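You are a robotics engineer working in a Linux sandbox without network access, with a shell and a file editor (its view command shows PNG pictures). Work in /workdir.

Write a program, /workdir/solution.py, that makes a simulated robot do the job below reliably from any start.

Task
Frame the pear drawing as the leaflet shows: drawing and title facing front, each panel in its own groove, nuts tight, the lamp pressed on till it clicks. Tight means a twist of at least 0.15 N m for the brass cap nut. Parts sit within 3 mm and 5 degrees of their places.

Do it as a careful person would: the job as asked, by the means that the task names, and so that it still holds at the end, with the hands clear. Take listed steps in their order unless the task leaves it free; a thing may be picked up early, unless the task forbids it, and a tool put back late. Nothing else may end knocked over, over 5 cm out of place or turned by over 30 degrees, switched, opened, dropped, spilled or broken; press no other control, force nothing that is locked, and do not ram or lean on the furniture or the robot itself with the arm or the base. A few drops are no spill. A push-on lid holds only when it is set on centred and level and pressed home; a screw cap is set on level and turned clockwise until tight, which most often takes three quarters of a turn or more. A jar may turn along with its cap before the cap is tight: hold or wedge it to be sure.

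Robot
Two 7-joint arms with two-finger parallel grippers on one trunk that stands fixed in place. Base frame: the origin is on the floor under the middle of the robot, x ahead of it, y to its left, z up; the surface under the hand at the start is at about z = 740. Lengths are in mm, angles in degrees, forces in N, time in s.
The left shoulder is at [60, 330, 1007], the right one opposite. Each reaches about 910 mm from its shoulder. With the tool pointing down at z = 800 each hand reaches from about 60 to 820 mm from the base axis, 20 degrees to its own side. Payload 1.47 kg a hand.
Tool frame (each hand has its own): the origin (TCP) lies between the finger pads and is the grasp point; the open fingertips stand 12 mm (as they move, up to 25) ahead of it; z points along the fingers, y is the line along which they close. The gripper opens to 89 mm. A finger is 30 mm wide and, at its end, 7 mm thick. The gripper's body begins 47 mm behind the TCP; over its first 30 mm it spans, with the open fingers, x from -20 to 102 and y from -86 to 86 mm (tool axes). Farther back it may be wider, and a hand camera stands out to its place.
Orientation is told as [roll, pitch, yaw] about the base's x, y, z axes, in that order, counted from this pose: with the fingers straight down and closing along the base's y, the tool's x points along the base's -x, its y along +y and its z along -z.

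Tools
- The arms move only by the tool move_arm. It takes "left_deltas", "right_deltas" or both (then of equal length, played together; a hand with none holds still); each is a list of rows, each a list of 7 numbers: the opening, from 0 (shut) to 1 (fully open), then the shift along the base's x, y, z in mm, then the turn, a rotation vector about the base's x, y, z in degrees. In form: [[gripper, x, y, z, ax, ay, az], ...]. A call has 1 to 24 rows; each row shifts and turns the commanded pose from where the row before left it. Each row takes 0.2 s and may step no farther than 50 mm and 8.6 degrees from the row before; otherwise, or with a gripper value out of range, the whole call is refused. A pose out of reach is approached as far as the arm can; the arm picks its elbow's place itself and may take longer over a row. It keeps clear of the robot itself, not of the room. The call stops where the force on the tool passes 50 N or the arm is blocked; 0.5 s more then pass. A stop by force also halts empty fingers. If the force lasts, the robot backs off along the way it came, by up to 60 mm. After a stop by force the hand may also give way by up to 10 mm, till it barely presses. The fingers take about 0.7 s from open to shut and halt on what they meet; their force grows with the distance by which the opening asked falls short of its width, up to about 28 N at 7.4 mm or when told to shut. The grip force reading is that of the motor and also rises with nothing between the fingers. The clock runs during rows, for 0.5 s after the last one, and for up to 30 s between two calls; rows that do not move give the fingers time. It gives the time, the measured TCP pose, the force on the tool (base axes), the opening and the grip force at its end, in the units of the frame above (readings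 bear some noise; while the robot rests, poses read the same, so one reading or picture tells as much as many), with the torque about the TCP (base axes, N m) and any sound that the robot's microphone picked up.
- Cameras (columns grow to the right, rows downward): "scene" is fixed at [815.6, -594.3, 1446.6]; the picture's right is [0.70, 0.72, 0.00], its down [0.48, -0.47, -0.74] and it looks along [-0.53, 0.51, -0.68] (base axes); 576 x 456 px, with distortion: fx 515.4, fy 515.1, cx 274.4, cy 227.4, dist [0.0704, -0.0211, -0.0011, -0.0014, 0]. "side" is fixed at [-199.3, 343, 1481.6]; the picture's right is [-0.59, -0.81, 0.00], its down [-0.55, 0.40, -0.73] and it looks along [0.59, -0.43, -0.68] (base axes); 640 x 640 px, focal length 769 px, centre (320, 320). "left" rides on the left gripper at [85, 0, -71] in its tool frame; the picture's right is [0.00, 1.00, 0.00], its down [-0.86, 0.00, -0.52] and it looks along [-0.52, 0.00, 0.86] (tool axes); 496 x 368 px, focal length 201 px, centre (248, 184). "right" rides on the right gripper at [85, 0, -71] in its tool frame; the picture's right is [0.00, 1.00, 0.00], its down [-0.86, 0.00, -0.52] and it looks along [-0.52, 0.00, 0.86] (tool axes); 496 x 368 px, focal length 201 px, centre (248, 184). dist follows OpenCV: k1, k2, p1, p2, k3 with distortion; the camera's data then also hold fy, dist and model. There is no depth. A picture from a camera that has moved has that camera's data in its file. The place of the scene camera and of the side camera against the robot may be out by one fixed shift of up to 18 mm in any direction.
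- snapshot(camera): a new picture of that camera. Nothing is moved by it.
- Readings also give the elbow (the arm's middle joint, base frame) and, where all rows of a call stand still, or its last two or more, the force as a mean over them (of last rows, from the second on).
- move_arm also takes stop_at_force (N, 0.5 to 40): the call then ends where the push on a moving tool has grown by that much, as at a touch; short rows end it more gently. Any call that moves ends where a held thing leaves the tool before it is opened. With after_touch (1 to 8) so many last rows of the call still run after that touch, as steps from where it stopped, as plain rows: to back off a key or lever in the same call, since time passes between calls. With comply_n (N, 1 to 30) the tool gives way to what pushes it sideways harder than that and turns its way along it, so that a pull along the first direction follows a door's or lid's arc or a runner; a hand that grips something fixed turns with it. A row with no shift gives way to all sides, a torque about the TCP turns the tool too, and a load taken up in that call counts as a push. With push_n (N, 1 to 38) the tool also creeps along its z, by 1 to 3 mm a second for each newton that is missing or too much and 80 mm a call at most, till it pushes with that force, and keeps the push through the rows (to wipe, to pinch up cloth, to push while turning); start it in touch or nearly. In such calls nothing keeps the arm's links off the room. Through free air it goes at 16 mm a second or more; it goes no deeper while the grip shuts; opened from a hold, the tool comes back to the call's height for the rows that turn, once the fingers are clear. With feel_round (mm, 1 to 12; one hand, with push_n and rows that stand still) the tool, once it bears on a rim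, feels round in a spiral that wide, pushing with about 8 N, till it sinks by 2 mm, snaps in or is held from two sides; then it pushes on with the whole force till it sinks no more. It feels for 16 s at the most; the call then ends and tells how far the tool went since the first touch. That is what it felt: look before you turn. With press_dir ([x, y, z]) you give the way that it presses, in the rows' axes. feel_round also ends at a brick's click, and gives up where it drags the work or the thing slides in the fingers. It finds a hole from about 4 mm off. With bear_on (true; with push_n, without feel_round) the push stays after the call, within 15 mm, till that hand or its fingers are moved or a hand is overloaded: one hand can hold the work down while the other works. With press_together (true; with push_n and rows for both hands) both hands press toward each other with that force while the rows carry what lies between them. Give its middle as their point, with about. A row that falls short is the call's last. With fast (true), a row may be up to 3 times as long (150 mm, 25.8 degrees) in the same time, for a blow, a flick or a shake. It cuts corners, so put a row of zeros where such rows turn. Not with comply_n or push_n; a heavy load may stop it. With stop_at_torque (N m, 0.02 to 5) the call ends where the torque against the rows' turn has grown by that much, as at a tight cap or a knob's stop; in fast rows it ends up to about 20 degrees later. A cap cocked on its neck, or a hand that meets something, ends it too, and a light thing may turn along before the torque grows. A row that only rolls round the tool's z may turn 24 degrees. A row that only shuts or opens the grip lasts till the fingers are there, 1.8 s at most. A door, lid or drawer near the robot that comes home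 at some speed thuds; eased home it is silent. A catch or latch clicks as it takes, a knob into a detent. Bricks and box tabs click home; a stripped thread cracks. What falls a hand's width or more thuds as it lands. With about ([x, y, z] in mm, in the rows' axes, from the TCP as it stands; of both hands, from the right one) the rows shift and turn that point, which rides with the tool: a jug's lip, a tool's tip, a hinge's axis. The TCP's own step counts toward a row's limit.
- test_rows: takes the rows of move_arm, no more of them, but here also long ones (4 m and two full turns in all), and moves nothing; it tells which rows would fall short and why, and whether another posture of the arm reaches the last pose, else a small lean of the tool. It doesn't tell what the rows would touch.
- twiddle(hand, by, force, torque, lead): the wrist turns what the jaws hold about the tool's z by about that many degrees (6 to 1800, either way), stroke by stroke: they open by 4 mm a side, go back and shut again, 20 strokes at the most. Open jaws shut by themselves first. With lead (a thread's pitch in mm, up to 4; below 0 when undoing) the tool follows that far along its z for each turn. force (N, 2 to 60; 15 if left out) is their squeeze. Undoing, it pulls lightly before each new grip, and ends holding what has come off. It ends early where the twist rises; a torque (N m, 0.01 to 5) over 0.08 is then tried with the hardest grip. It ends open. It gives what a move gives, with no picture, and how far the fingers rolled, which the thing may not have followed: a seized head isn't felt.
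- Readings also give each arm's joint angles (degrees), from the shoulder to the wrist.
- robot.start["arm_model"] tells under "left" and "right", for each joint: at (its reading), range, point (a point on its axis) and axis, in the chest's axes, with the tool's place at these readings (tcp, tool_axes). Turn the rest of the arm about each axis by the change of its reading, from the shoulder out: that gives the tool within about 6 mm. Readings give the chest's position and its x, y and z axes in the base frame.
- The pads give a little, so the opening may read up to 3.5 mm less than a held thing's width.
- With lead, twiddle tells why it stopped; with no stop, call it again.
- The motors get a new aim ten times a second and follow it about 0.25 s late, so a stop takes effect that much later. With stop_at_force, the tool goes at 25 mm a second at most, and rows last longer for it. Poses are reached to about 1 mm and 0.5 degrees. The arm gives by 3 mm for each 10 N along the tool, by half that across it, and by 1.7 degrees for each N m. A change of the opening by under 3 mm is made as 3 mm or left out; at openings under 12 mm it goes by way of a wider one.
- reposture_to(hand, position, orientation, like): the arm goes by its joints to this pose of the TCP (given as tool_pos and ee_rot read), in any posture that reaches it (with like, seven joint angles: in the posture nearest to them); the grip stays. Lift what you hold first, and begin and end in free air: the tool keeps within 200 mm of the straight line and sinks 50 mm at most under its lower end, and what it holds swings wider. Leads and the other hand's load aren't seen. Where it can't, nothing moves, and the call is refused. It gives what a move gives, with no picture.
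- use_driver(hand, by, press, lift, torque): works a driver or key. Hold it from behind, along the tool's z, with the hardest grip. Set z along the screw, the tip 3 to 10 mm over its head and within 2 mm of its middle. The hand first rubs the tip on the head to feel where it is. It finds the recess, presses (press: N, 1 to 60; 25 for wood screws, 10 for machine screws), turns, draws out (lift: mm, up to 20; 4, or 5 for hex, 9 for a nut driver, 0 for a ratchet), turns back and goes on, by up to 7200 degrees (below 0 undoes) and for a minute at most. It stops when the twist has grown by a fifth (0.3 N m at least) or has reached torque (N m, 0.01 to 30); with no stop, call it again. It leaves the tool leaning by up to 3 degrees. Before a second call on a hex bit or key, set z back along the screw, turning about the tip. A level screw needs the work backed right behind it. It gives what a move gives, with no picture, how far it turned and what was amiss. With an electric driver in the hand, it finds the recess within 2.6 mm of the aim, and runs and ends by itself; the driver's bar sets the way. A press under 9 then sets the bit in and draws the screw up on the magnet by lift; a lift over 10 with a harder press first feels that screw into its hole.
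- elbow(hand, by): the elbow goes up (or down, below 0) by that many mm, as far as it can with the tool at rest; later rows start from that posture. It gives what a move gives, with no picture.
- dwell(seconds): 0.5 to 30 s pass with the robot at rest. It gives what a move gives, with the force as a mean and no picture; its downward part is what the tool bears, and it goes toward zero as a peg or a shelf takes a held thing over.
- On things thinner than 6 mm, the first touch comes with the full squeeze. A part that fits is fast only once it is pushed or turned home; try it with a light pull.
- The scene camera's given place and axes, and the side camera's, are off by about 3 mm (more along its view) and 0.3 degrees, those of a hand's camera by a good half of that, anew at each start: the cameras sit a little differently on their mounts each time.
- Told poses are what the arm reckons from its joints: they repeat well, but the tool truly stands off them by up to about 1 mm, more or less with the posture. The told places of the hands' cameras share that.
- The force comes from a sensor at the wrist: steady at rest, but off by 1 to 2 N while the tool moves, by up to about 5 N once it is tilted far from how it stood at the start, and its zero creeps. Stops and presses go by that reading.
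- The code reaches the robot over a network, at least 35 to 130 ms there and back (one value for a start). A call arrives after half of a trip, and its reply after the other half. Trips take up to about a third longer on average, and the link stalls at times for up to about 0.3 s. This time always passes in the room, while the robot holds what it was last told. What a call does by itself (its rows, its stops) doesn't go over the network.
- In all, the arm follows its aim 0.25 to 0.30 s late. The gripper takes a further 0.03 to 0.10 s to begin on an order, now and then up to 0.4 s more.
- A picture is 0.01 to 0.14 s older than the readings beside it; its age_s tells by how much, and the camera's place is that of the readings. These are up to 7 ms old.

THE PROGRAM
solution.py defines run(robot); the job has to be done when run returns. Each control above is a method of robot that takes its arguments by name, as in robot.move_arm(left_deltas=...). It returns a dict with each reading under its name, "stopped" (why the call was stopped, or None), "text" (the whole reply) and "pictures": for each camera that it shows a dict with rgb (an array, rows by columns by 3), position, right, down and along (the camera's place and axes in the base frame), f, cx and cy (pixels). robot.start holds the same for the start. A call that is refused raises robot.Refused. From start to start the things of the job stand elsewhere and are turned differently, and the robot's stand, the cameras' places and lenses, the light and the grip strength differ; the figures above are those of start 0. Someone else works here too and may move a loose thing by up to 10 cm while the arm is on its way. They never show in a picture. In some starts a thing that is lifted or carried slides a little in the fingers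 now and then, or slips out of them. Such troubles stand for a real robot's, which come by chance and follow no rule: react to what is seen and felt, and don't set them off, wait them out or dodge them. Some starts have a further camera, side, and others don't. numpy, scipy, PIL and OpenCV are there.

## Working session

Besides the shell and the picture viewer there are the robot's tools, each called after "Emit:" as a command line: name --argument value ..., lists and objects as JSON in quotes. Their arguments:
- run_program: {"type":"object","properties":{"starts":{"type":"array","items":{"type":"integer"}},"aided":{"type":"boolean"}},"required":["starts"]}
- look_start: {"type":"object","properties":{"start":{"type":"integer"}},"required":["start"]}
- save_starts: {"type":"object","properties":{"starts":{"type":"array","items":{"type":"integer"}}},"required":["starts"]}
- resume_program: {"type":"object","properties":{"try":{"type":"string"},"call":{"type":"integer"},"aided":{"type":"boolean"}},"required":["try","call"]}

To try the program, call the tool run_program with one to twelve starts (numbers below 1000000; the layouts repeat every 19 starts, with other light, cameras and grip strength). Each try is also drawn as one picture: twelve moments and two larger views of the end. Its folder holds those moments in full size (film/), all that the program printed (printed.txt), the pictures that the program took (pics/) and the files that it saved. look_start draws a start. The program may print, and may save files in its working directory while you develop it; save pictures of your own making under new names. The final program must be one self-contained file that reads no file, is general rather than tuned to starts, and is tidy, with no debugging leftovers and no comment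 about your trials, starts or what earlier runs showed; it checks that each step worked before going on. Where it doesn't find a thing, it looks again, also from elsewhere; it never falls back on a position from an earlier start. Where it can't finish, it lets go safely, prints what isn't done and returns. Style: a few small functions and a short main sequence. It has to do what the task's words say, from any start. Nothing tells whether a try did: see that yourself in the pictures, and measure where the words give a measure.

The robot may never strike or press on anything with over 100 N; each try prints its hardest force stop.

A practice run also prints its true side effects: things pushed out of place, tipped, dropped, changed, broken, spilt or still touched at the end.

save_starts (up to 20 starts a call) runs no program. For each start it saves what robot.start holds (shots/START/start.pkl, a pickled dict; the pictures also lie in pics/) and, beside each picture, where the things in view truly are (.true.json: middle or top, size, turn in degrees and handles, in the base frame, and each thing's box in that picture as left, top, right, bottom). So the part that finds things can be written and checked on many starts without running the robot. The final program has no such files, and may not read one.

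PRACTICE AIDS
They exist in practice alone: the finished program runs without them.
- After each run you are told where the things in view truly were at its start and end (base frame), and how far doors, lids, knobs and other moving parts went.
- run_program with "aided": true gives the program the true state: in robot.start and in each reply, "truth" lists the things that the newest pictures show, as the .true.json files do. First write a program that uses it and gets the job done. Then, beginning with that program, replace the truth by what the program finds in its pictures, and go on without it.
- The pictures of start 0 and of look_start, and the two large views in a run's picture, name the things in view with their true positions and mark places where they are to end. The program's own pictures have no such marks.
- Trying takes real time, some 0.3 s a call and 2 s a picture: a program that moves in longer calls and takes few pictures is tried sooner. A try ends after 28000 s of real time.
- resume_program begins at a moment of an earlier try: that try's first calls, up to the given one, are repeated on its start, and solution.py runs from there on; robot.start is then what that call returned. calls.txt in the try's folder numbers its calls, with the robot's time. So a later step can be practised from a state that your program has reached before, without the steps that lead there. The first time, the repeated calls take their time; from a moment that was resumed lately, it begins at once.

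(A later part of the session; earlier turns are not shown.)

```bash
cd /workdir && cat src/c_vision.py src/d_arm.py
```

```text
# ---------------------------------------------------------------- fitting shapes to pictures

def ramp(value, low, high):
    return np.clip((value - low) / (high - low), 0, 1)


def tints(image):
    """How much each pixel looks like each of the colours; the gripper's body tells what is white."""
    logs = np.log(image + 8)
    logs = logs - logs[..., 1:2]
    red, _, blue = np.moveaxis(logs - np.median(logs[-12:-2, 180:320], (0, 1)), -1, 0)
    dark = np.log(178 / (image[..., 1] + 8))
    walnut = ramp(red + 0.6 * blue + 0.15 * dark, 0.06, 0.14) * ramp(red, 0.06, 0.14)
    brass = ramp(-blue - 1.2 * np.maximum(0, red - 0.1), 0.36, 0.5) * ramp(red, -0.2, -0.1)
    glint = 0.7 * ramp(image[..., :2].min(-1), 235, 248)
    paper = ramp(np.hypot(red, blue), 0.16, 0.1) * ramp(dark, 0.5, 0.3)
    brown = ramp(red, 0.12, 0.18) * ramp(blue, -0.15, -0.25)
    return np.dstack([walnut, np.maximum(brass, glint), paper, ramp(blue, 0.04, 0.1), brown, ramp(red, -0.15, -0.3)]).astype(np.float32)


def slopes(image, line, tangent, reach=1):
    """How steeply the colour changes along lines of pixels; each is the mean of those that lie within reach beside it."""
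    colour = np.mean([cv2.remap(image, (line + 1.2 * k * tangent).astype(np.float32), None, cv2.INTER_LINEAR,
                                borderMode=cv2.BORDER_REPLICATE) for k in range(-reach, reach + 1)], 0)
    return norm(colour[:, 2:] - colour[:, :-2]) / np.sqrt(colour[:, 1:-1].mean(2) / 100 + 0.1)


class View:
    """A picture of a hand's camera. Its pose is the told one, put right by the hand's mount.

    Its backdrop is an earlier picture from the same place: the edges in that one are not a panel's."""

    def __init__(self, picture, hand, robot_boxes):
        axes = np.c_[picture["right"], picture["down"], picture["along"]]
        self.told = pose(picture["position"], Rotation.from_matrix(axes).as_matrix())
        self.hand, self.robot_boxes, self.backdrop = hand, robot_boxes, hand.backdrop
        self.f, self.centre = picture["f"], np.array([picture["cx"], picture["cy"]]) - 0.5
        self.image = cv2.GaussianBlur(picture["rgb"].astype(np.float32), (0, 0), 0.6)
        self.tints = tints(self.image)
        self.hue = 100 + 300 * np.log((self.image[..., :1] + 20) / (self.image[..., 1:2] + 20)) * np.float32([1, -1, 0])
        self.size = np.array(self.image.shape[1::-1])

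    @property
    def pose(self):
        return self.told @ self.hand.mount

    @property
    def eye(self):
        return self.pose[:3, 3]

    def project(self, points):
        T = self.pose
        p = (points - T[:3, 3]) @ T[:3, :3]
        return self.centre + self.f * p[..., :2] / np.maximum(p[..., 2:], 1e-3)

    def inside(self, pixels):
        return ((pixels > 3) & (pixels < self.size - 4)).all(-1)

    def shows(self, points, blockers=NO_BOXES):
        return self.inside(self.project(points)) & ~hidden(points, self.eye, np.vstack([self.robot_boxes, blockers]))

    def sample(self, image, points):
        """The image's values at these points."""
        column, row = np.moveaxis(np.clip(self.project(points) + 0.5, 0, self.size - 1).astype(int), -1, 0)
        return image[row, column]

    def depth(self, boxes):
        """For each pixel, how far ahead the nearest box lies (inf where there is none)."""
        pixels = np.stack(np.meshgrid(np.arange(0.5, self.size[0], 2), np.arange(0.5, self.size[1], 2)), -1).reshape(-1, 2)
        ahead = apply(self.pose, np.c_[(pixels - self.centre) / self.f * 100, np.full(len(pixels), 100)])
        coarse = 100 * first_hit(self.eye, ahead, boxes).reshape(self.size[::-1] // 2)
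        return coarse.repeat(2, 0).repeat(2, 1)

    def edges(self, shape, T, blockers=NO_BOXES):
        """The shape's edge points that show here (base frame), their pixels, and the edges' normals.

        Edges that run close inside the silhouette are left out: the picture can't tell them from it."""
        points, along = shape.outline(apply(inv(T), self.eye))
        points, along = apply(T, points), along @ T[:3, :3].T
        ok = self.shows(points, blockers)
        points, along = points[ok], along[ok]
        rays = points - self.eye
        aside = unit(np.cross(rays, along)) * norm(rays)[:, None] / self.f
        beside = points + np.reshape([0.2, -0.2, 2.2, -2.2], (4, 1, 1)) * aside
        covered = first_hit(self.eye, beside.reshape(-1, 3), T @ shape.blocks).reshape(2, 2, -1) < np.inf
        ok = covered[1].all(0) | ~covered[0].all(0)
        pixels = self.project(points[ok])
        tangent = unit(self.project(points[ok] + along[ok]) - pixels)
        return points[ok], pixels, tangent[:, ::-1] * (1, -1)

    def slopes(self, line, tangent, shape):
        """The slopes that may be this shape's; a clear thing mostly changes the hue of what is behind it."""
        if not self.backdrop or shape not in (PANEL, PANE):
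            return slopes(self.hue if shape.clear else self.image, line, tangent)
        colour, hue = [np.maximum(0, slopes(now, line, tangent, 3) - 1.1 * slopes(then, line, tangent, 3))
                       for now, then in ((self.image, self.backdrop.image), (self.hue, self.backdrop.hue))]
        return 2.5 * np.sqrt(colour * hue) if shape.clear else colour

    def steps(self, pixels, normals, reach, shape):
        """How far along each normal the picture's nearest edge lies, and a weight for its contrast."""
        if not len(pixels):
            return np.zeros(0), np.zeros(0)
        at = np.arange(-reach - 1.5, reach + 1.6, 0.5)
        slope = self.slopes(pixels[:, None] + at[:, None] * normals[:, None], normals[:, None, ::-1] * (1, -1), shape)
        before, here, after, at = slope[:, :-2], slope[:, 1:-1], slope[:, 2:], at[2:-2]
        peak = (here >= before) & (here >= after)
        best = np.arange(len(here)), np.argmax(peak * np.sqrt(here) * np.exp(-(at / reach) ** 2), 1)
        a, b, c = before[best], here[best], after[best]
        offset = at[best[1]] + np.clip(0.25 * (a - c) / np.minimum(a - 2 * b + c, -1e-6), -0.5, 0.5)
        return offset, peak[best] * np.clip((b - 3) / 10, 0, 1)

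    def pull(self, points, normals):
        """How the pixels move along the normals as the points move (per mm, base axes)."""
        R = self.pose[:3, :3]
        p = (points - self.eye) @ R
        return self.f / p[:, 2:] * np.c_[normals, -(normals * p[:, :2]).sum(1) / p[:, 2]] @ R.T


def twist_rows(points, pull, frame):
    """The pulls per mm of shift and per degree of turn, in the axes of frame and about its origin."""
    R = frame[:3, :3]
    return np.c_[pull @ R, np.radians(np.cross(points - frame[:3, 3], pull) @ R)]


def robust_step(rows, offsets, weights, reach, sigma, so_far):
    """The least-squares step that closes the offsets, outliers faded, with a prior of sigma on the total."""
    step, stiffness = np.zeros(rows.shape[1]), np.asarray(sigma, float) ** -2.0
    for spread in (0.8, 0.5, 0.35, 0.25, 0.25):
        w = weights / (1 + ((offsets - rows @ step) / (spread * reach)) ** 2) ** 2 / (0.6 * reach) ** 2
        step = np.linalg.solve(rows.T @ (rows * w[:, None]) + np.diag(stiffness),
                               rows.T @ (w * offsets) - stiffness * so_far)
    return step


def fit(jobs, views, blockers=NO_BOXES, reaches=(5, 3, 2, 1.5, 1.5), slack=0.1, mounts=False):
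    """The poses at which the shapes' edges lie on those of the pictures.

    A job is (shape, pose, sigma, frame): sigma tells how far the shape may shift and turn in that frame.
    Each camera may stand off by slack; with mounts, how the cameras sit on the hands is found as well."""
    hands = list(dict.fromkeys(view.hand for view in views)) if mounts else []
    sigma = np.concatenate([job[2] for job in jobs] + [[1.5] * 3 + [0.2] * 3] * len(hands) + [[slack] * 3] * len(views))
    total, poses = np.zeros(len(sigma)), [job[1] for job in jobs]
    for reach in reaches:
        for k, hand in enumerate(hands, len(jobs)):
            hand.mount = pose(*total[6 * k:6 * k + 6].reshape(2, 3))
        found = []
        for (j, (shape, _, _, frame)), (k, view) in itertools.product(enumerate(jobs), enumerate(views)):
            own = slice(len(sigma) - 3 * k - 3, len(sigma) - 3 * k)
            others = [T @ job[0].boxes for i, (job, T) in enumerate(zip(jobs, poses)) if i != j]
            before = grown(np.vstack([blockers] + others), -0.3)
            points, pixels, normals = view.edges(shape, pose(total[own]) @ poses[j], before)
            pull, rows = view.pull(points, normals), np.zeros((len(points), len(sigma)))
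            rows[:, 6 * j:6 * j + 6], rows[:, own] = twist_rows(points, pull, frame), pull
            if mounts:
                mount = 6 * (len(jobs) + hands.index(view.hand))
                rows[:, mount:mount + 6] = -twist_rows(points, pull, view.pose)
            found.append((rows, *view.steps(pixels, normals, reach, shape)))
        total += robust_step(*map(np.concatenate, zip(*found)), reach, sigma, total)
        poses = [frame @ pose(*total[6 * j:6 * j + 6].reshape(2, 3)) @ inv(frame) @ T
                 for j, (_, T, _, frame) in enumerate(jobs)]
    return poses


def fit_one(shape, T, sigma, views, blockers=NO_BOXES, reaches=(5, 3, 2, 1.5)):
    """As fit, for one shape that may shift and turn in the base's axes."""
    return fit([(shape, T, sigma, pose(apply(T, shape.middle)))], views, blockers, reaches)[0]


def edge_hits(shape, T, views, blockers):
    """For each of the shape's visible edge points, how well it lies on an edge of the pictures (0 to 1)."""
    steps = [view.steps(*view.edges(shape, T, blockers)[1:], 1.5, shape) for view in views]
    return np.concatenate([weight * np.exp(-(offset / 0.9) ** 2) for offset, weight in steps])


def support(shape, T, views, blockers=NO_BOXES):
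    """The share of the shape's visible edge points that lie on an edge of the pictures."""
    hits = edge_hits(shape, T, views, blockers)
    return hits.sum() / (len(hits) + 10)


def shifted(shape, T, views, blockers):
    """Whether the pictures rather show the shape somewhere else along its length."""
    along = np.eye(3)[shape.size.argmax()]
    here, *there = [(edge_hits(shape, T @ pose(by * along), views, blockers) - 0.15).sum()
                    for by in (0, *range(-100, -9, 2), *range(10, 101, 2))]
    return shape is not NUT and max(there) > 1.2 * max(0, here) + 6


# ---------------------------------------------------------------- finding shapes by their colours

CUBE_TURNS = np.array([pose(turn=R) for R in Rotation.create_group("O").as_matrix()])


class Evidence:
    """What the pictures say of a point: near 1 where all show the colour there, below 0 where they don't."""

    def __init__(self, views, known):
        self.views = views
        self.depths = [view.depth(view.robot_boxes) for view in views]
        self.maps = []
        sheets = boxes_of(thing for thing in known if thing.shape is LEAFLET)
        for view in views:
            glint = view.tints[..., PAPER] * (view.depth(sheets) == np.inf)
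            doubt = np.maximum(glint, ramp(view.image[..., 1], 70, 45))[..., None]
            votes = (view.tints - 1.5 * (1 - view.tints) * (1 - doubt))[..., :4].copy()
            self.maps.append(cv2.GaussianBlur(cv2.dilate(cv2.medianBlur(votes, 3), None), (0, 0), 1))
        for thing in known:
            self.explain(thing)

    def explain(self, thing):
        """From now on the thing hides what is behind it, and its own colour counts for little."""
        for view, depth, votes in zip(self.views, self.depths, self.maps):
            for b, colour in zip(grown(thing.boxes, 2), thing.shape.colours):
                own = view.depth([b])
                np.minimum(depth, own + 3, out=depth)
                np.minimum(votes[..., colour], 0.1, out=votes[..., colour], where=own < np.inf)

    def __call__(self, points, colours):
        total, count = 0, 0.7
        for view, depth, votes in zip(self.views, self.depths, self.maps):
            T = view.pose.astype(np.float32)
            p = (points.astype(np.float32) - T[:3, 3]) @ T[:3, :3]
            scale = view.f / np.maximum(p[..., 2], 1)
            column, row = [np.clip(p[..., k] * scale + view.centre[k] + 0.5, 0, view.size[k] - 1).astype(int) for k in (0, 1)]
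            shows = (column % (view.size[0] - 1) > 0) & (row % (view.size[1] - 1) > 0) & (p[..., 2] < depth[row, column])
            total, count = total + shows * votes[row, column, colours], count + shows
        return total / np.maximum(count, 3.5)

    def score(self, shape, poses):
        """How well the shape's colours show within it, and not beyond."""
        votes = self(apply(poses, np.vstack([shape.spots, shape.beyond])), np.r_[shape.spot_colours, [shape.colours[0]] * len(shape.beyond)])
        return votes[..., :len(shape.spots)].mean(-1) - 0.3 * np.maximum(votes[..., len(shape.spots):], -0.5).mean(-1)


def grooviness(T, views, blockers):
    """Up to 1 where a post's +y face shows grooves, below 0 where it shows none, 0 where it isn't seen."""
    across = np.arange(-15, 15, 1.25)
    marks = apply(T, [[(x, 11.5, z) for x in across] for z in range(25, 170, 10)])
    wave = np.exp(2j * np.pi * across / (GROOVES[0] - GROOVES[1])) * np.cos(np.pi * across / 30) ** 2 / 6
    total, weight = 0, 0.3
    for view in views:
        rays, shows = view.eye - marks[:, 12], view.shows(marks[:, 0], blockers) & view.shows(marks[:, -1], blockers)
        share = ramp(unit(rays) @ T[:3, 1] * view.f / norm(rays), 0.35, 0.6) * shows / len(marks)
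        shade = np.log(8 + cv2.remap(view.image[..., 0], view.project(marks).astype(np.float32), None, cv2.INTER_LINEAR))
        total, weight = total + abs(share @ shade @ wave) - 0.03 * share.sum(), weight + share.sum()
    return min(1, 30 * total / weight)


def climb(score, poses, shift, turn, random):
    """The poses, made better by ever smaller random steps; the worse ones of each place are dropped on the way."""
    scores = score(poses)
    for size in np.geomspace(1, 0.15, 28):
        order = np.argsort(-scores)
        cells = (poses[order, :3, 3] // 50) @ (1, 100, 10000)
        crowd = np.tril(cells[:, None] == cells, -1).sum(1)
        keep = order[np.argsort(0.04 * crowd - scores[order])[:int(40 + 400 * size ** 3)]]
        poses, scores = poses[keep], scores[keep]
        steps = random.normal(size=((2 if size > 0.5 else 8) * len(keep), 6))
        steps *= size * (random.random(steps.shape) < 0.4)
        moves = np.tile(np.eye(4), (len(steps), 1, 1))
        moves[:, :3, 3], moves[:, :3, :3] = shift * steps[:, :3], Rotation.from_rotvec(turn * steps[:, 3:], degrees=True).as_matrix()
        tries = poses @ moves.reshape(-1, *poses.shape)
        tries, tried = np.vstack([poses[None], tries]), np.vstack([scores, score(tries)])
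        best = tried.argmax(0), np.arange(len(poses))
        poses, scores = tries[best], tried[best]
    return poses[np.argsort(-scores)]


def distinct(poses, apart, most):
    """The first few of the poses that lie apart from each other."""
    kept = []
    for T in poses:
        if len(kept) < most and all(norm(T[:3, 3] - K[:3, 3]) > apart for K in kept):
            kept.append(T)
    return np.array(kept)


def likeliness(shape, poses, evidence, floor):
    """The evidence for each pose, with a liking for upright ones and none for those sunk into the table."""
    sunk = np.maximum(0, floor - apply(poses, shape.corners)[..., 2].min(-1))
    return evidence.score(shape, poses) - 0.03 * sunk + 0.12 * ramp(poses[..., 2, 2], 0.8, 0.95)


def best_fit(shape, poses, evidence, floor, blockers, reaches):
    """The best of the fits that begin at these poses, and its merit: about 1 for a true one."""
    found = []
    for T in poses:
        T = fit_one(shape, T, [4] * 3 + [1e-3 if shape is NUT else 6] * 3, evidence.views, blockers, reaches)
        found.append((0.5 * likeliness(shape, T, evidence, floor) + support(shape, T, evidence.views, blockers), T))
    return max(found, key=lambda option: option[0])


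def hunt(shape, evidence, points, floor, blockers):
    """The shape's best pose among the points of its colour, after its merit."""
    random, lengthwise = np.random.default_rng(0), np.eye(3)[shape.size.argmax()]
    votes = evidence(points, shape.colours[0]) * ~within(points, blockers)
    points, weights = points[votes > 0.3], votes[votes > 0.3] ** 2
    if len(points) < 2:
        return 0, None
    first, second = points[random.choice(len(points), (2, 40000), p=weights / weights.sum())]
    near = np.abs(norm(second - first) / shape.size.max() - 0.6) < 0.35
    seeds, back = np.array([pose(p) for p in first[:300]]), pose(-shape.middle)
    if shape is not NUT and near.any():
        turns = CUBE_TURNS[np.abs(CUBE_TURNS[:, 2, :3] @ lengthwise) > 0.5]
        seeds = np.array([aimed((a + b) / 2, b - a, Z + 0.01) for a, b in zip(first[near][:1000], second[near])])
        seeds = (seeds[:, None] @ turns[random.integers(8, size=(len(seeds), 3))]).reshape(-1, 4, 4)
    rough = climb(lambda poses: likeliness(shape, poses @ back, evidence, floor), seeds,
                  shape.size.max() / 14 + 2, 18 * (shape is not NUT), random)
    merit, T = best_fit(shape, distinct(rough, 12, 7) @ back, evidence, floor, blockers, (5, 3, 1.5))
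    rolls = np.array([inv(back) @ pose(turn=flip * np.roll(lengthwise, 1)) @ pose(turn=roll * lengthwise) @ back
                      for roll in range(0, 360, 30) for flip in (0, 180)])
    for _ in range(2 * (shape is not NUT)):
        before, (merit, T) = merit, best_fit(shape, T @ rolls, evidence, floor, blockers, (4, 2, 1.5))
        if merit > max(1, before - 0.02) and merit < before + 0.1:
            break
    merit, T = best_fit(shape, [T], evidence, floor, blockers, (2, 1.5))
    return merit * ~within(apply(T, [shape.middle]), blockers)[0], T


# ---------------------------------------------------------------- arms

MAST = box((-160, 0), 150, (0, 2000))  # the robot's own, between the arms


def tool_pose(reply, side):
    turn = Rotation.from_euler("xyz", reply[side + "_ee_rot"], degrees=True).as_matrix()
    return pose(reply[side + "_tool_pos"], turn @ np.diag([-1.0, 1, -1]))


class Arm:
    """One arm's kinematics; works on whole batches of postures (n x 7)."""

    def __init__(self, start, side):
        model = start["arm_model"][side]
        chest = pose(start["chest position"], np.transpose(start["chest axes"]))
        self.at, self.range = np.array(model["at"]), np.array(model["range"])
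        self.points, self.axes = apply(chest, model["point"]), unit(np.array(model["axis"]) @ chest[:3, :3].T)
        self.cross = np.cross(np.eye(3), self.axes[:, None])
        self.tool = chest @ pose(model["tcp"], Rotation.from_matrix(np.transpose(model["tool_axes"])).as_matrix())
        self.shoulder = self.points[1]
        self.column = pose(self.shoulder) @ box(110, 110, (-300, 70))
        self.keep_out = pose(self.shoulder) @ box(180, 180, (-300, 250))  # for the other arm
        self.outward = np.sign(self.shoulder[1])
        mirror, ahead = np.diag([1, -self.outward, 1, 1]), -self.outward * self.axes[4]
        elbow, forearm, wrist = [aimed(self.points[5], z, self.axes[j]) @ mirror
                                 for z, j in ((ahead, 3), (ahead, 5), (self.tool[:3, 2], 5))]
        upper_arm = aimed(self.shoulder, self.points[3] - self.shoulder, self.axes[3])
        self.bones = np.array([upper_arm @ box(110, 140, (-45, 345)), elbow @ box((-42, 122), (-105, 50), (-388, -230)),
                               elbow @ box(80, 80, (-230, -120)), forearm @ box(70, (-100, -30), (-150, 35)),
                               wrist @ box(78, (-95, 48), 78), wrist @ box(span(-76, 76), 76, (-45, 100))])

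    def links(self, q):
        """How each link has moved since the start."""
        a = np.radians(q - self.at)[..., None, None]
        links = np.tile(np.eye(4), (len(q), 7, 1, 1))
        links[..., :3, :3] += np.sin(a) * self.cross + (1 - np.cos(a)) * (self.cross @ self.cross)
        links[..., :3, 3] = self.points - (links[..., :3, :3] @ self.points[..., None])[..., 0]
        for j in range(1, 7):
            links[:, j] = links[:, j - 1] @ links[:, j]
        return links

    def tools(self, q):
        return self.links(q)[:, 6] @ self.tool

    def boxes(self, q):
        """The arm's boxes, from the upper arm out."""
        return self.links(q)[:, [2, 3, 3, 4, 5, 5]] @ self.bones

    def slack(self, q):
        """How far the joints are from their ends, and the elbow from stretched."""
        return np.minimum(np.minimum(q - self.range[:, 0], self.range[:, 1] - q).min(-1), (q[..., 3] - 20) / 2)

    def solve(self, targets, q, rounds=4, swing=None):
        """The postures nearest to q that put the tool at the targets, and by how much they miss.

        With swing, the upper arm's roll is drawn toward that angle as well."""
        q = np.array(np.broadcast_to(q, (len(targets), 7)), float)
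        for left in range(rounds, -1, -1):
            links = self.links(q)
            T = links[:, 6] @ self.tool
            shift, turn = gap(T, targets)
            error = np.c_[shift, 300 * np.radians(turn)]
            if not left:
                return q, norm(error)
            axes = (links[..., :3, :3] @ self.axes[..., None])[..., 0]
            points = (links[..., :3, :3] @ self.points[..., None])[..., 0] + links[..., :3, 3]
            J = np.concatenate([np.cross(axes, T[:, None, :3, 3] - points), 300 * axes], 2)
            drift = np.zeros_like(q)
            if swing is not None and left > 3:
                drift[:, 2] = np.radians(np.clip(swing - q[:, 2], -25, 25))
            error = error * np.minimum(1, 150 / (norm(error)[:, None] + 1e-9)) - (drift[:, None] @ J)[:, 0]
            step = J @ np.linalg.solve(J.transpose(0, 2, 1) @ J + 100 * np.eye(6), error[..., None])
            q += np.degrees(step[..., 0] + drift)

    def postures(self, targets, swing=0):
        """Elbow-up postures for the targets, and by how much they miss."""
        q = np.tile([0, 0, 0, 110, 0, 70, 0.0], (len(targets), 1))
        ahead = self.tools(q[:1])[0, :2, 3] - self.shoulder[:2]
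        wrist = (targets[:, :3, 3] - 200 * targets[:, :3, 2] - self.shoulder)[:, :2]
        q[:, 0] = np.degrees(np.angle((wrist @ (1, 1j)) / (ahead @ (1, 1j)))) * self.axes[0, 2]
        R = self.tools(q)[:, :3, :3].transpose(0, 2, 1) @ targets[:, :3, :3]
        roll = np.degrees(np.arctan2(R[:, 1, 0] - R[:, 0, 1], R[:, 0, 0] + R[:, 1, 1]))
        q[:, 6] = roll * np.sign(self.axes[6] @ self.tool[:3, 2])
        q, miss = self.solve(targets, q, 16, swing)
        q[:, ::2] = (q[:, ::2] + 180) % 360 - 180
        return q, miss

    def track(self, paths, q):
        """The postures in which the controller follows each path (n x m poses) from q, and the worst miss."""
        postures, misses = [], []
        for targets in np.swapaxes(paths, 0, 1):
            q, miss = self.solve(targets, q)
            postures.append(q)
            misses.append(miss)
        return np.stack(postures, 1), np.max(misses, 0)
```

```bash
cd /workdir && cat src/e_hand.py src/f_scene.py
```

```text
# ---------------------------------------------------------------- hands

ROOM = 25  # the distance that a travelling hand likes to keep
STEADY = 0.35  # a smaller turn only adds to the error


class Hand:
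    """One arm with its gripper and camera, and what it holds."""

    def __init__(self, robot, side, scene):
        self.robot, self.side, self.scene = robot, side, scene
        self.arm, self.other = Arm(robot.start, side), None
        self.mount, self.opening, self.backdrop = pose(), FULL_OPENING, None
        self.load = self.hold = self.span = None  # the thing in the fingers, its pose in the tool's frame, its width
        self.read(robot.start)

    def read(self, reply):
        self.pose, self.width = tool_pose(reply, self.side), reply[self.side + "_grip_width"]
        self.q, self.force = np.array(reply[self.side + "_joint angles"]), np.array(reply[self.side + "_contact_force"])
        if self.load:
            self.load.pose = self.pose @ self.hold

    def call(self, control, **arguments):
        reply = getattr(self.robot, control)(**arguments)
        self.read(reply)
        self.backdrop = None
        self.scene.clicked |= "snap" in str(reply.get("heard"))
        if self.load and self.width < 1:
            name, self.load.pose, self.load = self.load.name, None, None
            raise Trouble(f"the {name} slipped out of the fingers")
        return reply

    def move(self, poses, step=30, **options):
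        """Goes through the poses on straight lines; only a touch that was asked for may stop it."""
        rows = []
        for A, B in zip([self.pose] + list(poses), poses):
            shift, turn = gap(A, B)
            turn *= norm(turn) > (STEADY if len(poses) == 1 else 0.01)
            n = int(max(norm(shift) / step, norm(turn) / 8.5)) + 1
            rows += [[self.opening / FULL_OPENING] + np.r_[shift / n, turn / n].round(3).tolist()] * n
        for k in range(0, len(rows), 24):
            reply = self.call("move_arm", **{self.side + "_deltas": rows[k:k + 24]}, **options)
            if reply["stopped"] and "row's line" in reply["stopped"]:
                break
            if reply["stopped"] or any("out of reach" in key for key in reply):
                raise Trouble(f"the {self.side} hand didn't get through: {reply['stopped'] or 'out of reach'}")
        return reply

    def carry(self, poses, **options):
        """As move, with poses of the thing in the fingers."""
        if norm(gap(self.load.pose, poses[-1])[1]) < STEADY:
            poses = [pose(T[:3, 3], self.load.pose[:3, :3]) for T in poses]
        return self.move(poses @ inv(self.hold), **options)

    def grip(self, opening):
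        self.opening = float(np.clip(opening, 0, FULL_OPENING))
        self.call("move_arm", **{self.side + "_deltas": [[self.opening / FULL_OPENING] + [0] * 6]})

    def push_down(self, **options):
        """Presses straight down with a steady, light force."""
        self.call("move_arm", **{self.side + "_deltas": [[0] * 7] * 8}, push_n=8, press_dir=[0, 0, -1], **options)

    def snap(self):
        picture = self.robot.snapshot(camera=self.side)["pictures"][self.side]
        return View(picture, self, np.vstack([grown(self.pose @ gripper_boxes(self.width), 1.5), self.other.body()]))

    def carried(self):
        """The boxes that move with the tool, in its frame."""
        return np.vstack([hand_boxes(self.width)] + ([self.hold @ self.load.shape.boxes] if self.load else []))

    def body(self):
        return np.vstack([self.pose @ hand_boxes(self.width), self.arm.boxes(self.q[None])[0], [self.arm.column]])

    def room(self, poses):
        """How free the bare hand is at each of these poses."""
        return separation(np.array(poses)[:, None] @ hand_boxes(self.width), np.vstack([self.obstacles(), self.other.body()]))

    def swept(self, path):
        """The room that hand and arm take on a path from here."""
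        q = self.arm.track(np.array([path]), self.q)[0][0]
        return np.vstack([*np.array(path)[:, None] @ self.carried(), *self.arm.boxes(q)])

    def obstacles(self, *but):
        return np.vstack([self.scene.boxes(self.load, *but), [self.arm.column, self.other.arm.keep_out, MAST]])

    def clearance(self, q, carried, obstacles, joints=True):
        """For each posture, how free it is of the obstacles (mm) and of the joints' ends (4 for a degree)."""
        flat = q.reshape(-1, 7)
        sets = np.concatenate([self.arm.tools(flat)[:, None] @ carried, self.arm.boxes(flat)[:, 1:]], 1)
        slack = 4 * self.arm.slack(flat) if joints else ROOM
        return np.minimum(separation(sets, obstacles, ROOM), slack).reshape(q.shape[:-1])

    def postures(self, paths, carried, obstacles):
        """For each path (n x m poses): the best posture to begin it in, and the least clearance on the way."""
        best, starts = np.full(len(paths), -99.0), np.zeros((len(paths), 7))
        for swing in (0, 40, -40):
            k = np.flatnonzero(best < 3)
            if len(k):
                q, miss = self.arm.track(paths[k], self.arm.postures(paths[k, 0], swing)[0])
                free = np.where(miss < 1, self.clearance(q, carried, obstacles).min(1), -99)
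                better = free > best[k]
                best[k[better]], starts[k[better]] = free[better], q[better, 0]
        return starts, best

    def route(self, goal, q_goal, obstacles):
        """Postures to pass on straight joint lines to the goal, or None."""
        ends, carried = np.array([self.pose, goal]), self.carried()
        q_ends = np.array([self.arm.solve(ends[:1], self.q)[0][0], q_goal])
        free_ends = self.clearance(q_ends, carried, obstacles)
        inward = unit((self.arm.shoulder - ends[:, :3, 3]) * (1, 1, 0))
        top = ends[:, 2, 3].max()
        lifts = [(0, 0), (50, 50)] + [top + up - ends[:, 2, 3] for up in (0, 50, 100, 160, 230, 300)]
        vias = [pose(lift[k] * Z + back * inward[k]) @ ends[k] for lift in lifts for back in (0, 110) for k in (0, 1)]
        vias = self.arm.solve(np.array(vias), np.tile(q_ends, (len(vias) // 2, 1)), 8)[0].reshape(-1, 2, 7)
        at = np.r_[np.linspace(0, 1, 10), np.linspace(1, 2, 24), np.linspace(2, 3, 10)]
        blend, random = np.maximum(0, 1 - np.abs(at[:, None] - range(4))), np.random.default_rng(0)
        for tries_left in range(14, -1, -1):
            routes = np.array([[q_ends[0], *pair, q_ends[1]] for pair in vias])
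            q = blend @ routes
            free, tips = self.clearance(q, carried, obstacles), self.arm.tools(q.reshape(-1, 7))[:, :3, 3]
            ramp = (free_ends + 0.25 * norm(tips[:, None] - ends[:, :3, 3])).min(1).reshape(free.shape)
            lack = np.maximum(0, np.minimum(ROOM, ramp) - free)
            k = np.argmin(norm(np.diff(routes, axis=1)).sum(1) + 10 * lack.max(1) + lack.sum(1))
            if lack[k].max() < 6 or not tries_left and free[k].min() > min(6, *free_ends) - 2:
                return routes[k]
            vias = vias[k] + random.normal(size=(24, 2, 7)) * np.linspace(0, 16, 24)[:, None, None]
        return None

    def travel(self, goal, q_goal, then=()):
        """Goes to the goal clear of everything, in a posture like q_goal, from which it can go on through then."""
        onward = self.arm.track(np.array([[goal, *then]]), q_goal)[0][0]
        if not self.other.load and self.clearance(onward, self.carried(), self.other.body(), False).min() < ROOM:
            self.other.park()
        if not self.go(goal, onward, then) and (self.other.load or not self.other.park() or not self.go(goal, onward, then)):
            raise NoWay(f"the {self.side} hand finds no way")

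    def go(self, goal, onward, then=()):
        """Follows a route to the goal, if there is one: by rows where they keep the arm clear, else by its joints."""
        obstacles = np.vstack([self.obstacles(), grown(self.other.body(), 10)])
        route = self.route(goal, onward[0], obstacles)
        if route is None:
            return False
        path = self.rows(route)
        q, miss = self.arm.track(np.array([[*path, *then]]), route[0])
        wanted = min(15, self.clearance(np.r_[route, onward], NO_BOXES, obstacles).min()) - 3
        if miss[0] > 2 or self.clearance(q[0], NO_BOXES, obstacles).min() < wanted:
            if not all(np.abs(q - self.q).max() < 3 or self.reposture(q) for q in route[1:]):
                return False
            path = [goal]
        self.move(path)
        return True

    def reposture(self, q, halvings=3):
        """Goes to a posture by the joints, half the way first where the robot won't go at once; tells whether it got there."""
        T = self.arm.tools(q[None])[0]
        turn = Rotation.from_matrix(T[:3, :3] @ np.diag([-1.0, 1, -1])).as_euler("xyz", degrees=True)
        try:
            self.call("reposture_to", hand=self.side, position=T[:3, 3].tolist(), orientation=turn.tolist(), like=q.tolist())
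            return True
        except self.robot.Refused:
            return halvings > 0 and all(self.reposture(via, halvings - 1) for via in ((self.q + q) / 2, q))

    def rows(self, route):
        """The tool's poses along a route, a row apart."""
        fine = np.vstack([np.linspace(a, b, 60) for a, b in zip(route, route[1:])])
        tools = self.arm.tools(fine)
        shift, turn = gap(tools[:-1], tools[1:])
        clock = np.r_[0, np.cumsum(np.max([norm(shift) / 28, norm(turn) / 8, np.abs(np.diff(fine, axis=0)).max(1) / 9], 0))]
        ticks = np.linspace(0, clock[-1], int(clock[-1]) + 2)[1:]
        return self.arm.tools(np.transpose([np.interp(ticks, clock, joint) for joint in fine.T]))

    def back_off(self):
        """Takes the hand, and what it holds, out from among the things, by the first way that is free for it."""
        for _ in range(7):
            back = -self.pose[:3, 2]
            ways = [Z, back, unit(back * (1, 1, 0))] if self.load else [back, Z, unit(back * (1, 1, 0))]
            paths = [[pose(by * way) @ self.pose for by in range(0, 31, 5)] for way in ways]
            free = [path for path in paths if self.room(path).min() > min(3, *self.room(path[:1])) - 1]
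            clear = separation(self.pose @ self.carried()[None], self.obstacles())[0] > 12
            if clear or not free or self.move(free[0][-1:], step=5, stop_at_force=15)["stopped"]:
                return

    def park(self):
        """Goes out of the other hand's way; tells whether it moved."""
        outward = self.arm.outward
        rests = np.array([aimed(self.arm.shoulder + (x, y * outward, 150), -Z, -outward * X) for x, y in ((250, 110), (130, 220))])
        q, free = self.postures(rests[:, None], self.carried(), np.vstack([self.obstacles(), self.other.body()]))
        k = free.argmax()
        return norm(gap(self.pose, rests[k])[0]) > 20 and self.go(rests[k], q[k:k + 1])


def look(hands, target, eyes, costs, avoid=NO_BOXES):
    """A picture of the target from one of the eyes, each of which has its cost; None where no hand gets there."""
    cameras = [aimed(eye, target - eye, (np.cos(a), np.sin(a), 0.01)) @ pose(turn=(-8, 0, 0))
               for eye in eyes for a in np.radians(np.arange(0, 360, 30))]
    tools, costs = cameras @ inv(CAMERA), np.repeat(costs, 12)
    tools, costs = tools[tools[:, 2, 2] < 0.1], costs[tools[:, 2, 2] < 0.1]
    options = []
    for hand in hands:
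        q, free = hand.postures(tools[:, None], hand.carried(), np.vstack([hand.obstacles(), grown(avoid, 15)]))
        cost = costs + norm(q - hand.q) + 2 * np.abs(q[:, 2]) + 8 * (ROOM - free)
        options += [(cost[k], hand, tools[k], q[k]) for k in np.flatnonzero(free > 12)]
    for _, hand, goal, q in sorted(options, key=lambda option: option[0])[:3]:
        try:
            hand.travel(goal, q)
            return hand.snap()
        except NoWay:
            continue
    return None


# ---------------------------------------------------------------- finding things

def find_board(views):
    """The board's rough pose: where a rectangle of the mat's size is greenest."""
    best = (0.35, None)
    grid = np.moveaxis(np.mgrid[-450:451:5, -700:701:5, 0:1], 0, -1)[:, :, 0]
    for yaw in range(-20, 21, 2):
        centre = pose((500, 0, 746), yaw * Z)
        points = apply(centre, grid)
        green = np.max([view.inside(view.project(points)) * view.sample(view.tints[..., GREEN], points) for view in views], 0)
        score = cv2.blur(green, (161, 61))
        k = np.unravel_index(score.argmax(), score.shape)
        if score[k] > best[0]:
            best = score[k], centre @ pose(grid[k] - MAT.middle * (1, 1, 0))
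    return best[1]


def calibrate(board, views):
    """The board's exact pose; how the cameras sit on the hands is found along with it."""
    whole = Shape([*PLINTH.blocks, *MAT.blocks, *HOLDERS.blocks[1:]], spacing=4)
    return fit([(whole, board, (10, 10, 0.05, 0.01, 0.01, 2), board)], views, NO_BOXES, (6, 4, 3, 2, 1.5), mounts=True)[0]


def find_leaflet(board, evidence):
    """The leaflet's pose on the table."""
    sheet = apply(LEAFLET.blocks[0], np.mgrid[0:1, -0.95:1:0.19, -0.95:1:0.19].reshape(3, -1).T)
    beside = apply(LEAFLET.blocks[0], [(0, y, z) for y in (-1.08, 1.08) for z in np.arange(-0.9, 0.3, 0.1)]
                   + [(0, y, -1.1) for y in np.arange(-0.9, 1, 0.1)])
    best, middle = None, board @ pose((280, 0, -6))
    for step in (40, 13, 4):
        poses = np.array([middle @ pose((step * x, step * y, 0), step / 4 * yaw * Z)
                          for x in range(-3, 4) for y in range(-7, 8) for yaw in range(-3, 4)])
        votes = [evidence(apply(poses, points), PAPER).mean(1) for points in (sheet, beside)]
        middle = poses[np.argmax(votes[0] - 0.5 * votes[1])]
    return fit_one(LEAFLET, middle, (5, 5, 0.1, 0.01, 0.01, 2), evidence.views)


def rack_order(views, slots, names):
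    """Which of the named panels stands in which slot: each but the pane has a colour of its own."""
    looks = []
    for k, T in enumerate(slots):
        border = apply(T, [(0, y, 139) for y in range(-90, 91, 10)])
        others = np.vstack([NO_BOXES] + [S @ PANEL.boxes for S in slots[:k] + slots[k + 1:]])
        facing = [view for view in views if abs(unit(view.eye - border[9]) @ T[:3, 0]) > 0.2]
        seen = np.vstack([np.zeros(6)] + [view.sample(view.tints, border[view.shows(border, others)]) for view in facing]).mean(0)
        looks.append(dict(zip(PANELS, (seen[BROWN], seen[PAPER], seen[BLUE], 0))))
    return max(itertools.permutations(names), key=lambda order: sum(look[name] for look, name in zip(looks, order)))


class Scene:
    """What is known of the things on the table."""

    def __init__(self):
        self.board, self.rack, self.known, self.clicked = None, {}, False, False
        self.plinth, self.holders = Thing("plinth", PLINTH), Thing("holders", HOLDERS)
        self.leaflet = Thing("leaflet", LEAFLET)
        self.parts = [Thing(name, shape) for name, shape in PARTS]

    def loose(self):
        return [part for part in self.parts if not part.seat and part.pose is not None]

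    def fixed(self):
        return [self.plinth, self.holders] + [part for part in self.parts if part.seat]

    def empty(self):
        """The seats that are still to be filled, in the leaflet's order."""
        return [seat for seat in SEATS if all(part.seat is not seat for part in self.parts)]

    def others(self, *but):
        """The boxes of all things but these."""
        return boxes_of(thing for thing in self.fixed() + self.loose() + [self.leaflet] if thing not in but)

    def boxes(self, *but):
        """All that an arm has to keep clear of; before a survey that is all the space low over the table."""
        unknown = NO_BOXES if self.known else [box((170, 1200), 2000, (700, 1020))]
        if self.board is None:
            return np.array(unknown)
        return np.vstack([unknown, self.board @ np.vstack([[TABLE], MAT.boxes, WALLS]), self.others(*but)])

    def floor(self, points):
        """The height of the table, the mat or a holder's bottom under each point."""
        level = apply(inv(self.board), points) * (1, 1, 0)
        return self.board[2, 3] - 6 * ~within(level - Z, MAT.boxes) + 4 * within(level + Z, HOLDERS.boxes)

    def find(self, views):
        """Finds the plinth, the leaflet and the loose parts, first where they last were; those that don't show get no pose."""
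        if not self.known:
            self.plinth.pose = self.holders.pose = self.board = calibrate(self.board, views)
        hints = {part: self.board @ HOMES[part.name] for part in self.parts if part.name in HOMES and not self.known}
        hints |= {part: part.pose for part in self.loose() if part.name not in PANELS}
        for thing in self.loose() + [self.leaflet]:
            thing.pose = None
        self.find_panels(views)
        self.find_plinth(views)
        self.leaflet.pose = find_leaflet(self.board, Evidence(views, self.fixed() + self.loose()))
        evidence, floor = Evidence(views, self.fixed() + self.loose() + [self.leaflet]), self.board[2, 3] - 6
        for part, T in hints.items():
            merit, F = best_fit(part.shape, [T], evidence, floor, self.others(self.holders), (4, 2, 1.5))
            if merit > 0.3 if part.name in HOMES else merit > 0.9 and not shifted(part.shape, F, views, self.others()):
                part.pose = T if part.name in HOMES else self.settled(part.shape, F, views)
                evidence.explain(part)
        wanted = [part for part in self.parts if part.pose is None and part.name not in PANELS]
        rooms = np.mgrid[-230:330:6, -560:560:6, 0:130:6], np.mgrid[-50:30:6, -130:130:6, 132:280:6]
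        grid = apply(self.board, np.hstack([room.reshape(3, -1) for room in rooms]).T)
        for colour in (WALNUT, BRASS):
            points = grid[evidence(grid, colour) > 0.3]
            while shapes := {part.shape: part for part in wanted if part.pose is None and part.shape.colours[0] == colour}:
                options = [(*hunt(shape, evidence, points, floor, self.others()), part) for shape, part in shapes.items()]
                merit, T, part = max(options, key=lambda option: option[0] + option[2].shape.size.max() / 600)
                if merit < 0.75:
                    break
                part.pose = self.settled(part.shape, T, views)
                evidence.explain(part)
        self.known = True

    def find_plinth(self, views):
        """Finds the plinth anew, in case it was pushed; what is seated on it goes along."""
        before = self.plinth.pose
        around = np.array([before @ pose((x, y, 0), yaw * Z) for x in range(-100, 101, 5) for y in range(-100, 101, 5)
                           for yaw in range(-20, 21, 5)])
        rough = around[Evidence(views, [self.holders] + self.loose()).score(PLINTH, around).argmax()]
        options = []
        for T, liking in ((before, 0.1), (rough, 0)):
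            blockers = np.vstack([boxes_of(self.loose()), T @ inv(before) @ boxes_of(self.fixed()[2:])])
            T = fit_one(PLINTH, T, (4, 4, 1e-3, 1e-3, 1e-3, 2), views, blockers, (6, 4, 3, 2, 1.5))
            options.append((support(PLINTH, T, views, blockers) + liking, T))
        move = max(options, key=lambda option: option[0])[1] @ inv(before)
        if norm(apply(move @ before, PLINTH.corners) - apply(before, PLINTH.corners)).max() > 2.5:
            for thing in [self.plinth] + self.fixed()[2:]:
                thing.pose = move @ thing.pose

    def find_panels(self, views):
        """Finds the panels in the rack."""
        wanted = {part.name: part for part in self.parts if part.name in PANELS and not part.seat}
        slots = [self.board @ pose((x, 285, 4)) for x in RACK_SLOTS]
        if len(wanted) == len(slots):
            self.rack = dict(zip(rack_order(views, slots, PANELS), slots))
        jobs = [(part.shape, self.rack[name], (1, 2, 0.3, 0.1, 2, 0.5), self.rack[name]) for name, part in wanted.items()]
        for part, T in zip(wanted.values(), fit(jobs, views, self.others(), (4, 3, 2, 1.5)) if jobs else ()):
            part.pose = T

    def settled(self, shape, T, views):
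        """The pose put right, where the thing lies flat on the mat or the table."""
        side = CUBE_TURNS[(T @ CUBE_TURNS)[:, 2, 2].argmax()]
        middle, blockers = apply(T, shape.middle), self.others()
        flat = aimed(middle, Z, (T @ side)[:3, 1]) @ inv(side) @ pose(-shape.middle)
        corners = apply(flat, shape.corners)
        drops = corners[:, 2].min() - self.floor(corners)
        flat = fit_one(shape, raised(flat, -drops.min()), (3, 3, 1e-3, 1e-3, 1e-3, 3), views, blockers, (3, 2, 1.5))
        needed = (0.92 if np.ptp(drops) else 0.75) * support(shape, T, views, blockers)
        return flat if abs(drops.min()) < 8 and support(shape, flat, views, blockers) > needed else T


def find_grooves(hands, post, views):
    """Turns the post's pose so that its grooves are where the pictures show them; looks closer where they don't tell."""
    turns, blockers = [post.pose, post.pose @ pose(turn=180 * Z)], hands[0].scene.others(post)
    for tries_left in (2, 1, 0):
        votes = [grooviness(T, views, blockers) for T in turns]
        if np.ptp(votes) > 0.4 or not tries_left:
            break
        ways = unit(RANDOM.normal(size=(400, 3)))
        squareness = np.abs(ways @ post.pose[:3, 1])
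        ok = (squareness > 0.55) & (ways[:, 2] > 0.3) & ~hidden(post.middle + 200 * ways, post.middle, blockers)
        eyes, costs = post.middle + 200 * ways[ok][:40], -400 * squareness[ok][:40]
        views = list(filter(None, views + [look(hands, post.middle, eyes, costs)]))
    post.pose = turns[np.argmax(votes)]


def survey(hands):
    """Looks at the whole board from all round and finds what lies there."""
    scene, views = hands[0].scene, []
    if scene.board is None:
        for hand in hands:
            hand.move([raised(hand.pose, max(0, 1080 - hand.pose[2, 3]))])
        for ahead, hand in itertools.product((500, 650), hands):
            if scene.board is None:
                side = hand.arm.outward * Y
                views.append(look([hand], (ahead, 0, 746) + 130 * side, [(420, 0, 1270) + 260 * side], [0]))
                scene.board = find_board(list(filter(None, views))) if len(views) > 1 else None
        if scene.board is None:
            raise Trouble("the parts board is not in sight")
    for x, y in ((-200, 330), (-200, -30), (-200, -470), (-30, -250), (130, -470), (130, -130), (130, 130), (0, 420)):
        x, y = (x, y) + scene.known * RANDOM.uniform(-50, 50, 2)
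        eyes = apply(scene.board, [(x - back, y, 410 + up) for back in (0, 50, 100, 150) for up in (0, 40)])
        views.append(look(hands, apply(scene.board, (0.4 * x, 0.75 * y - 10, 0)), eyes, 40 * np.arange(len(eyes))))
    views = list(filter(None, views))
    scene.find(views)
    for part in scene.loose():
        if part.shape is POST:
            find_grooves(hands, part, views)
```

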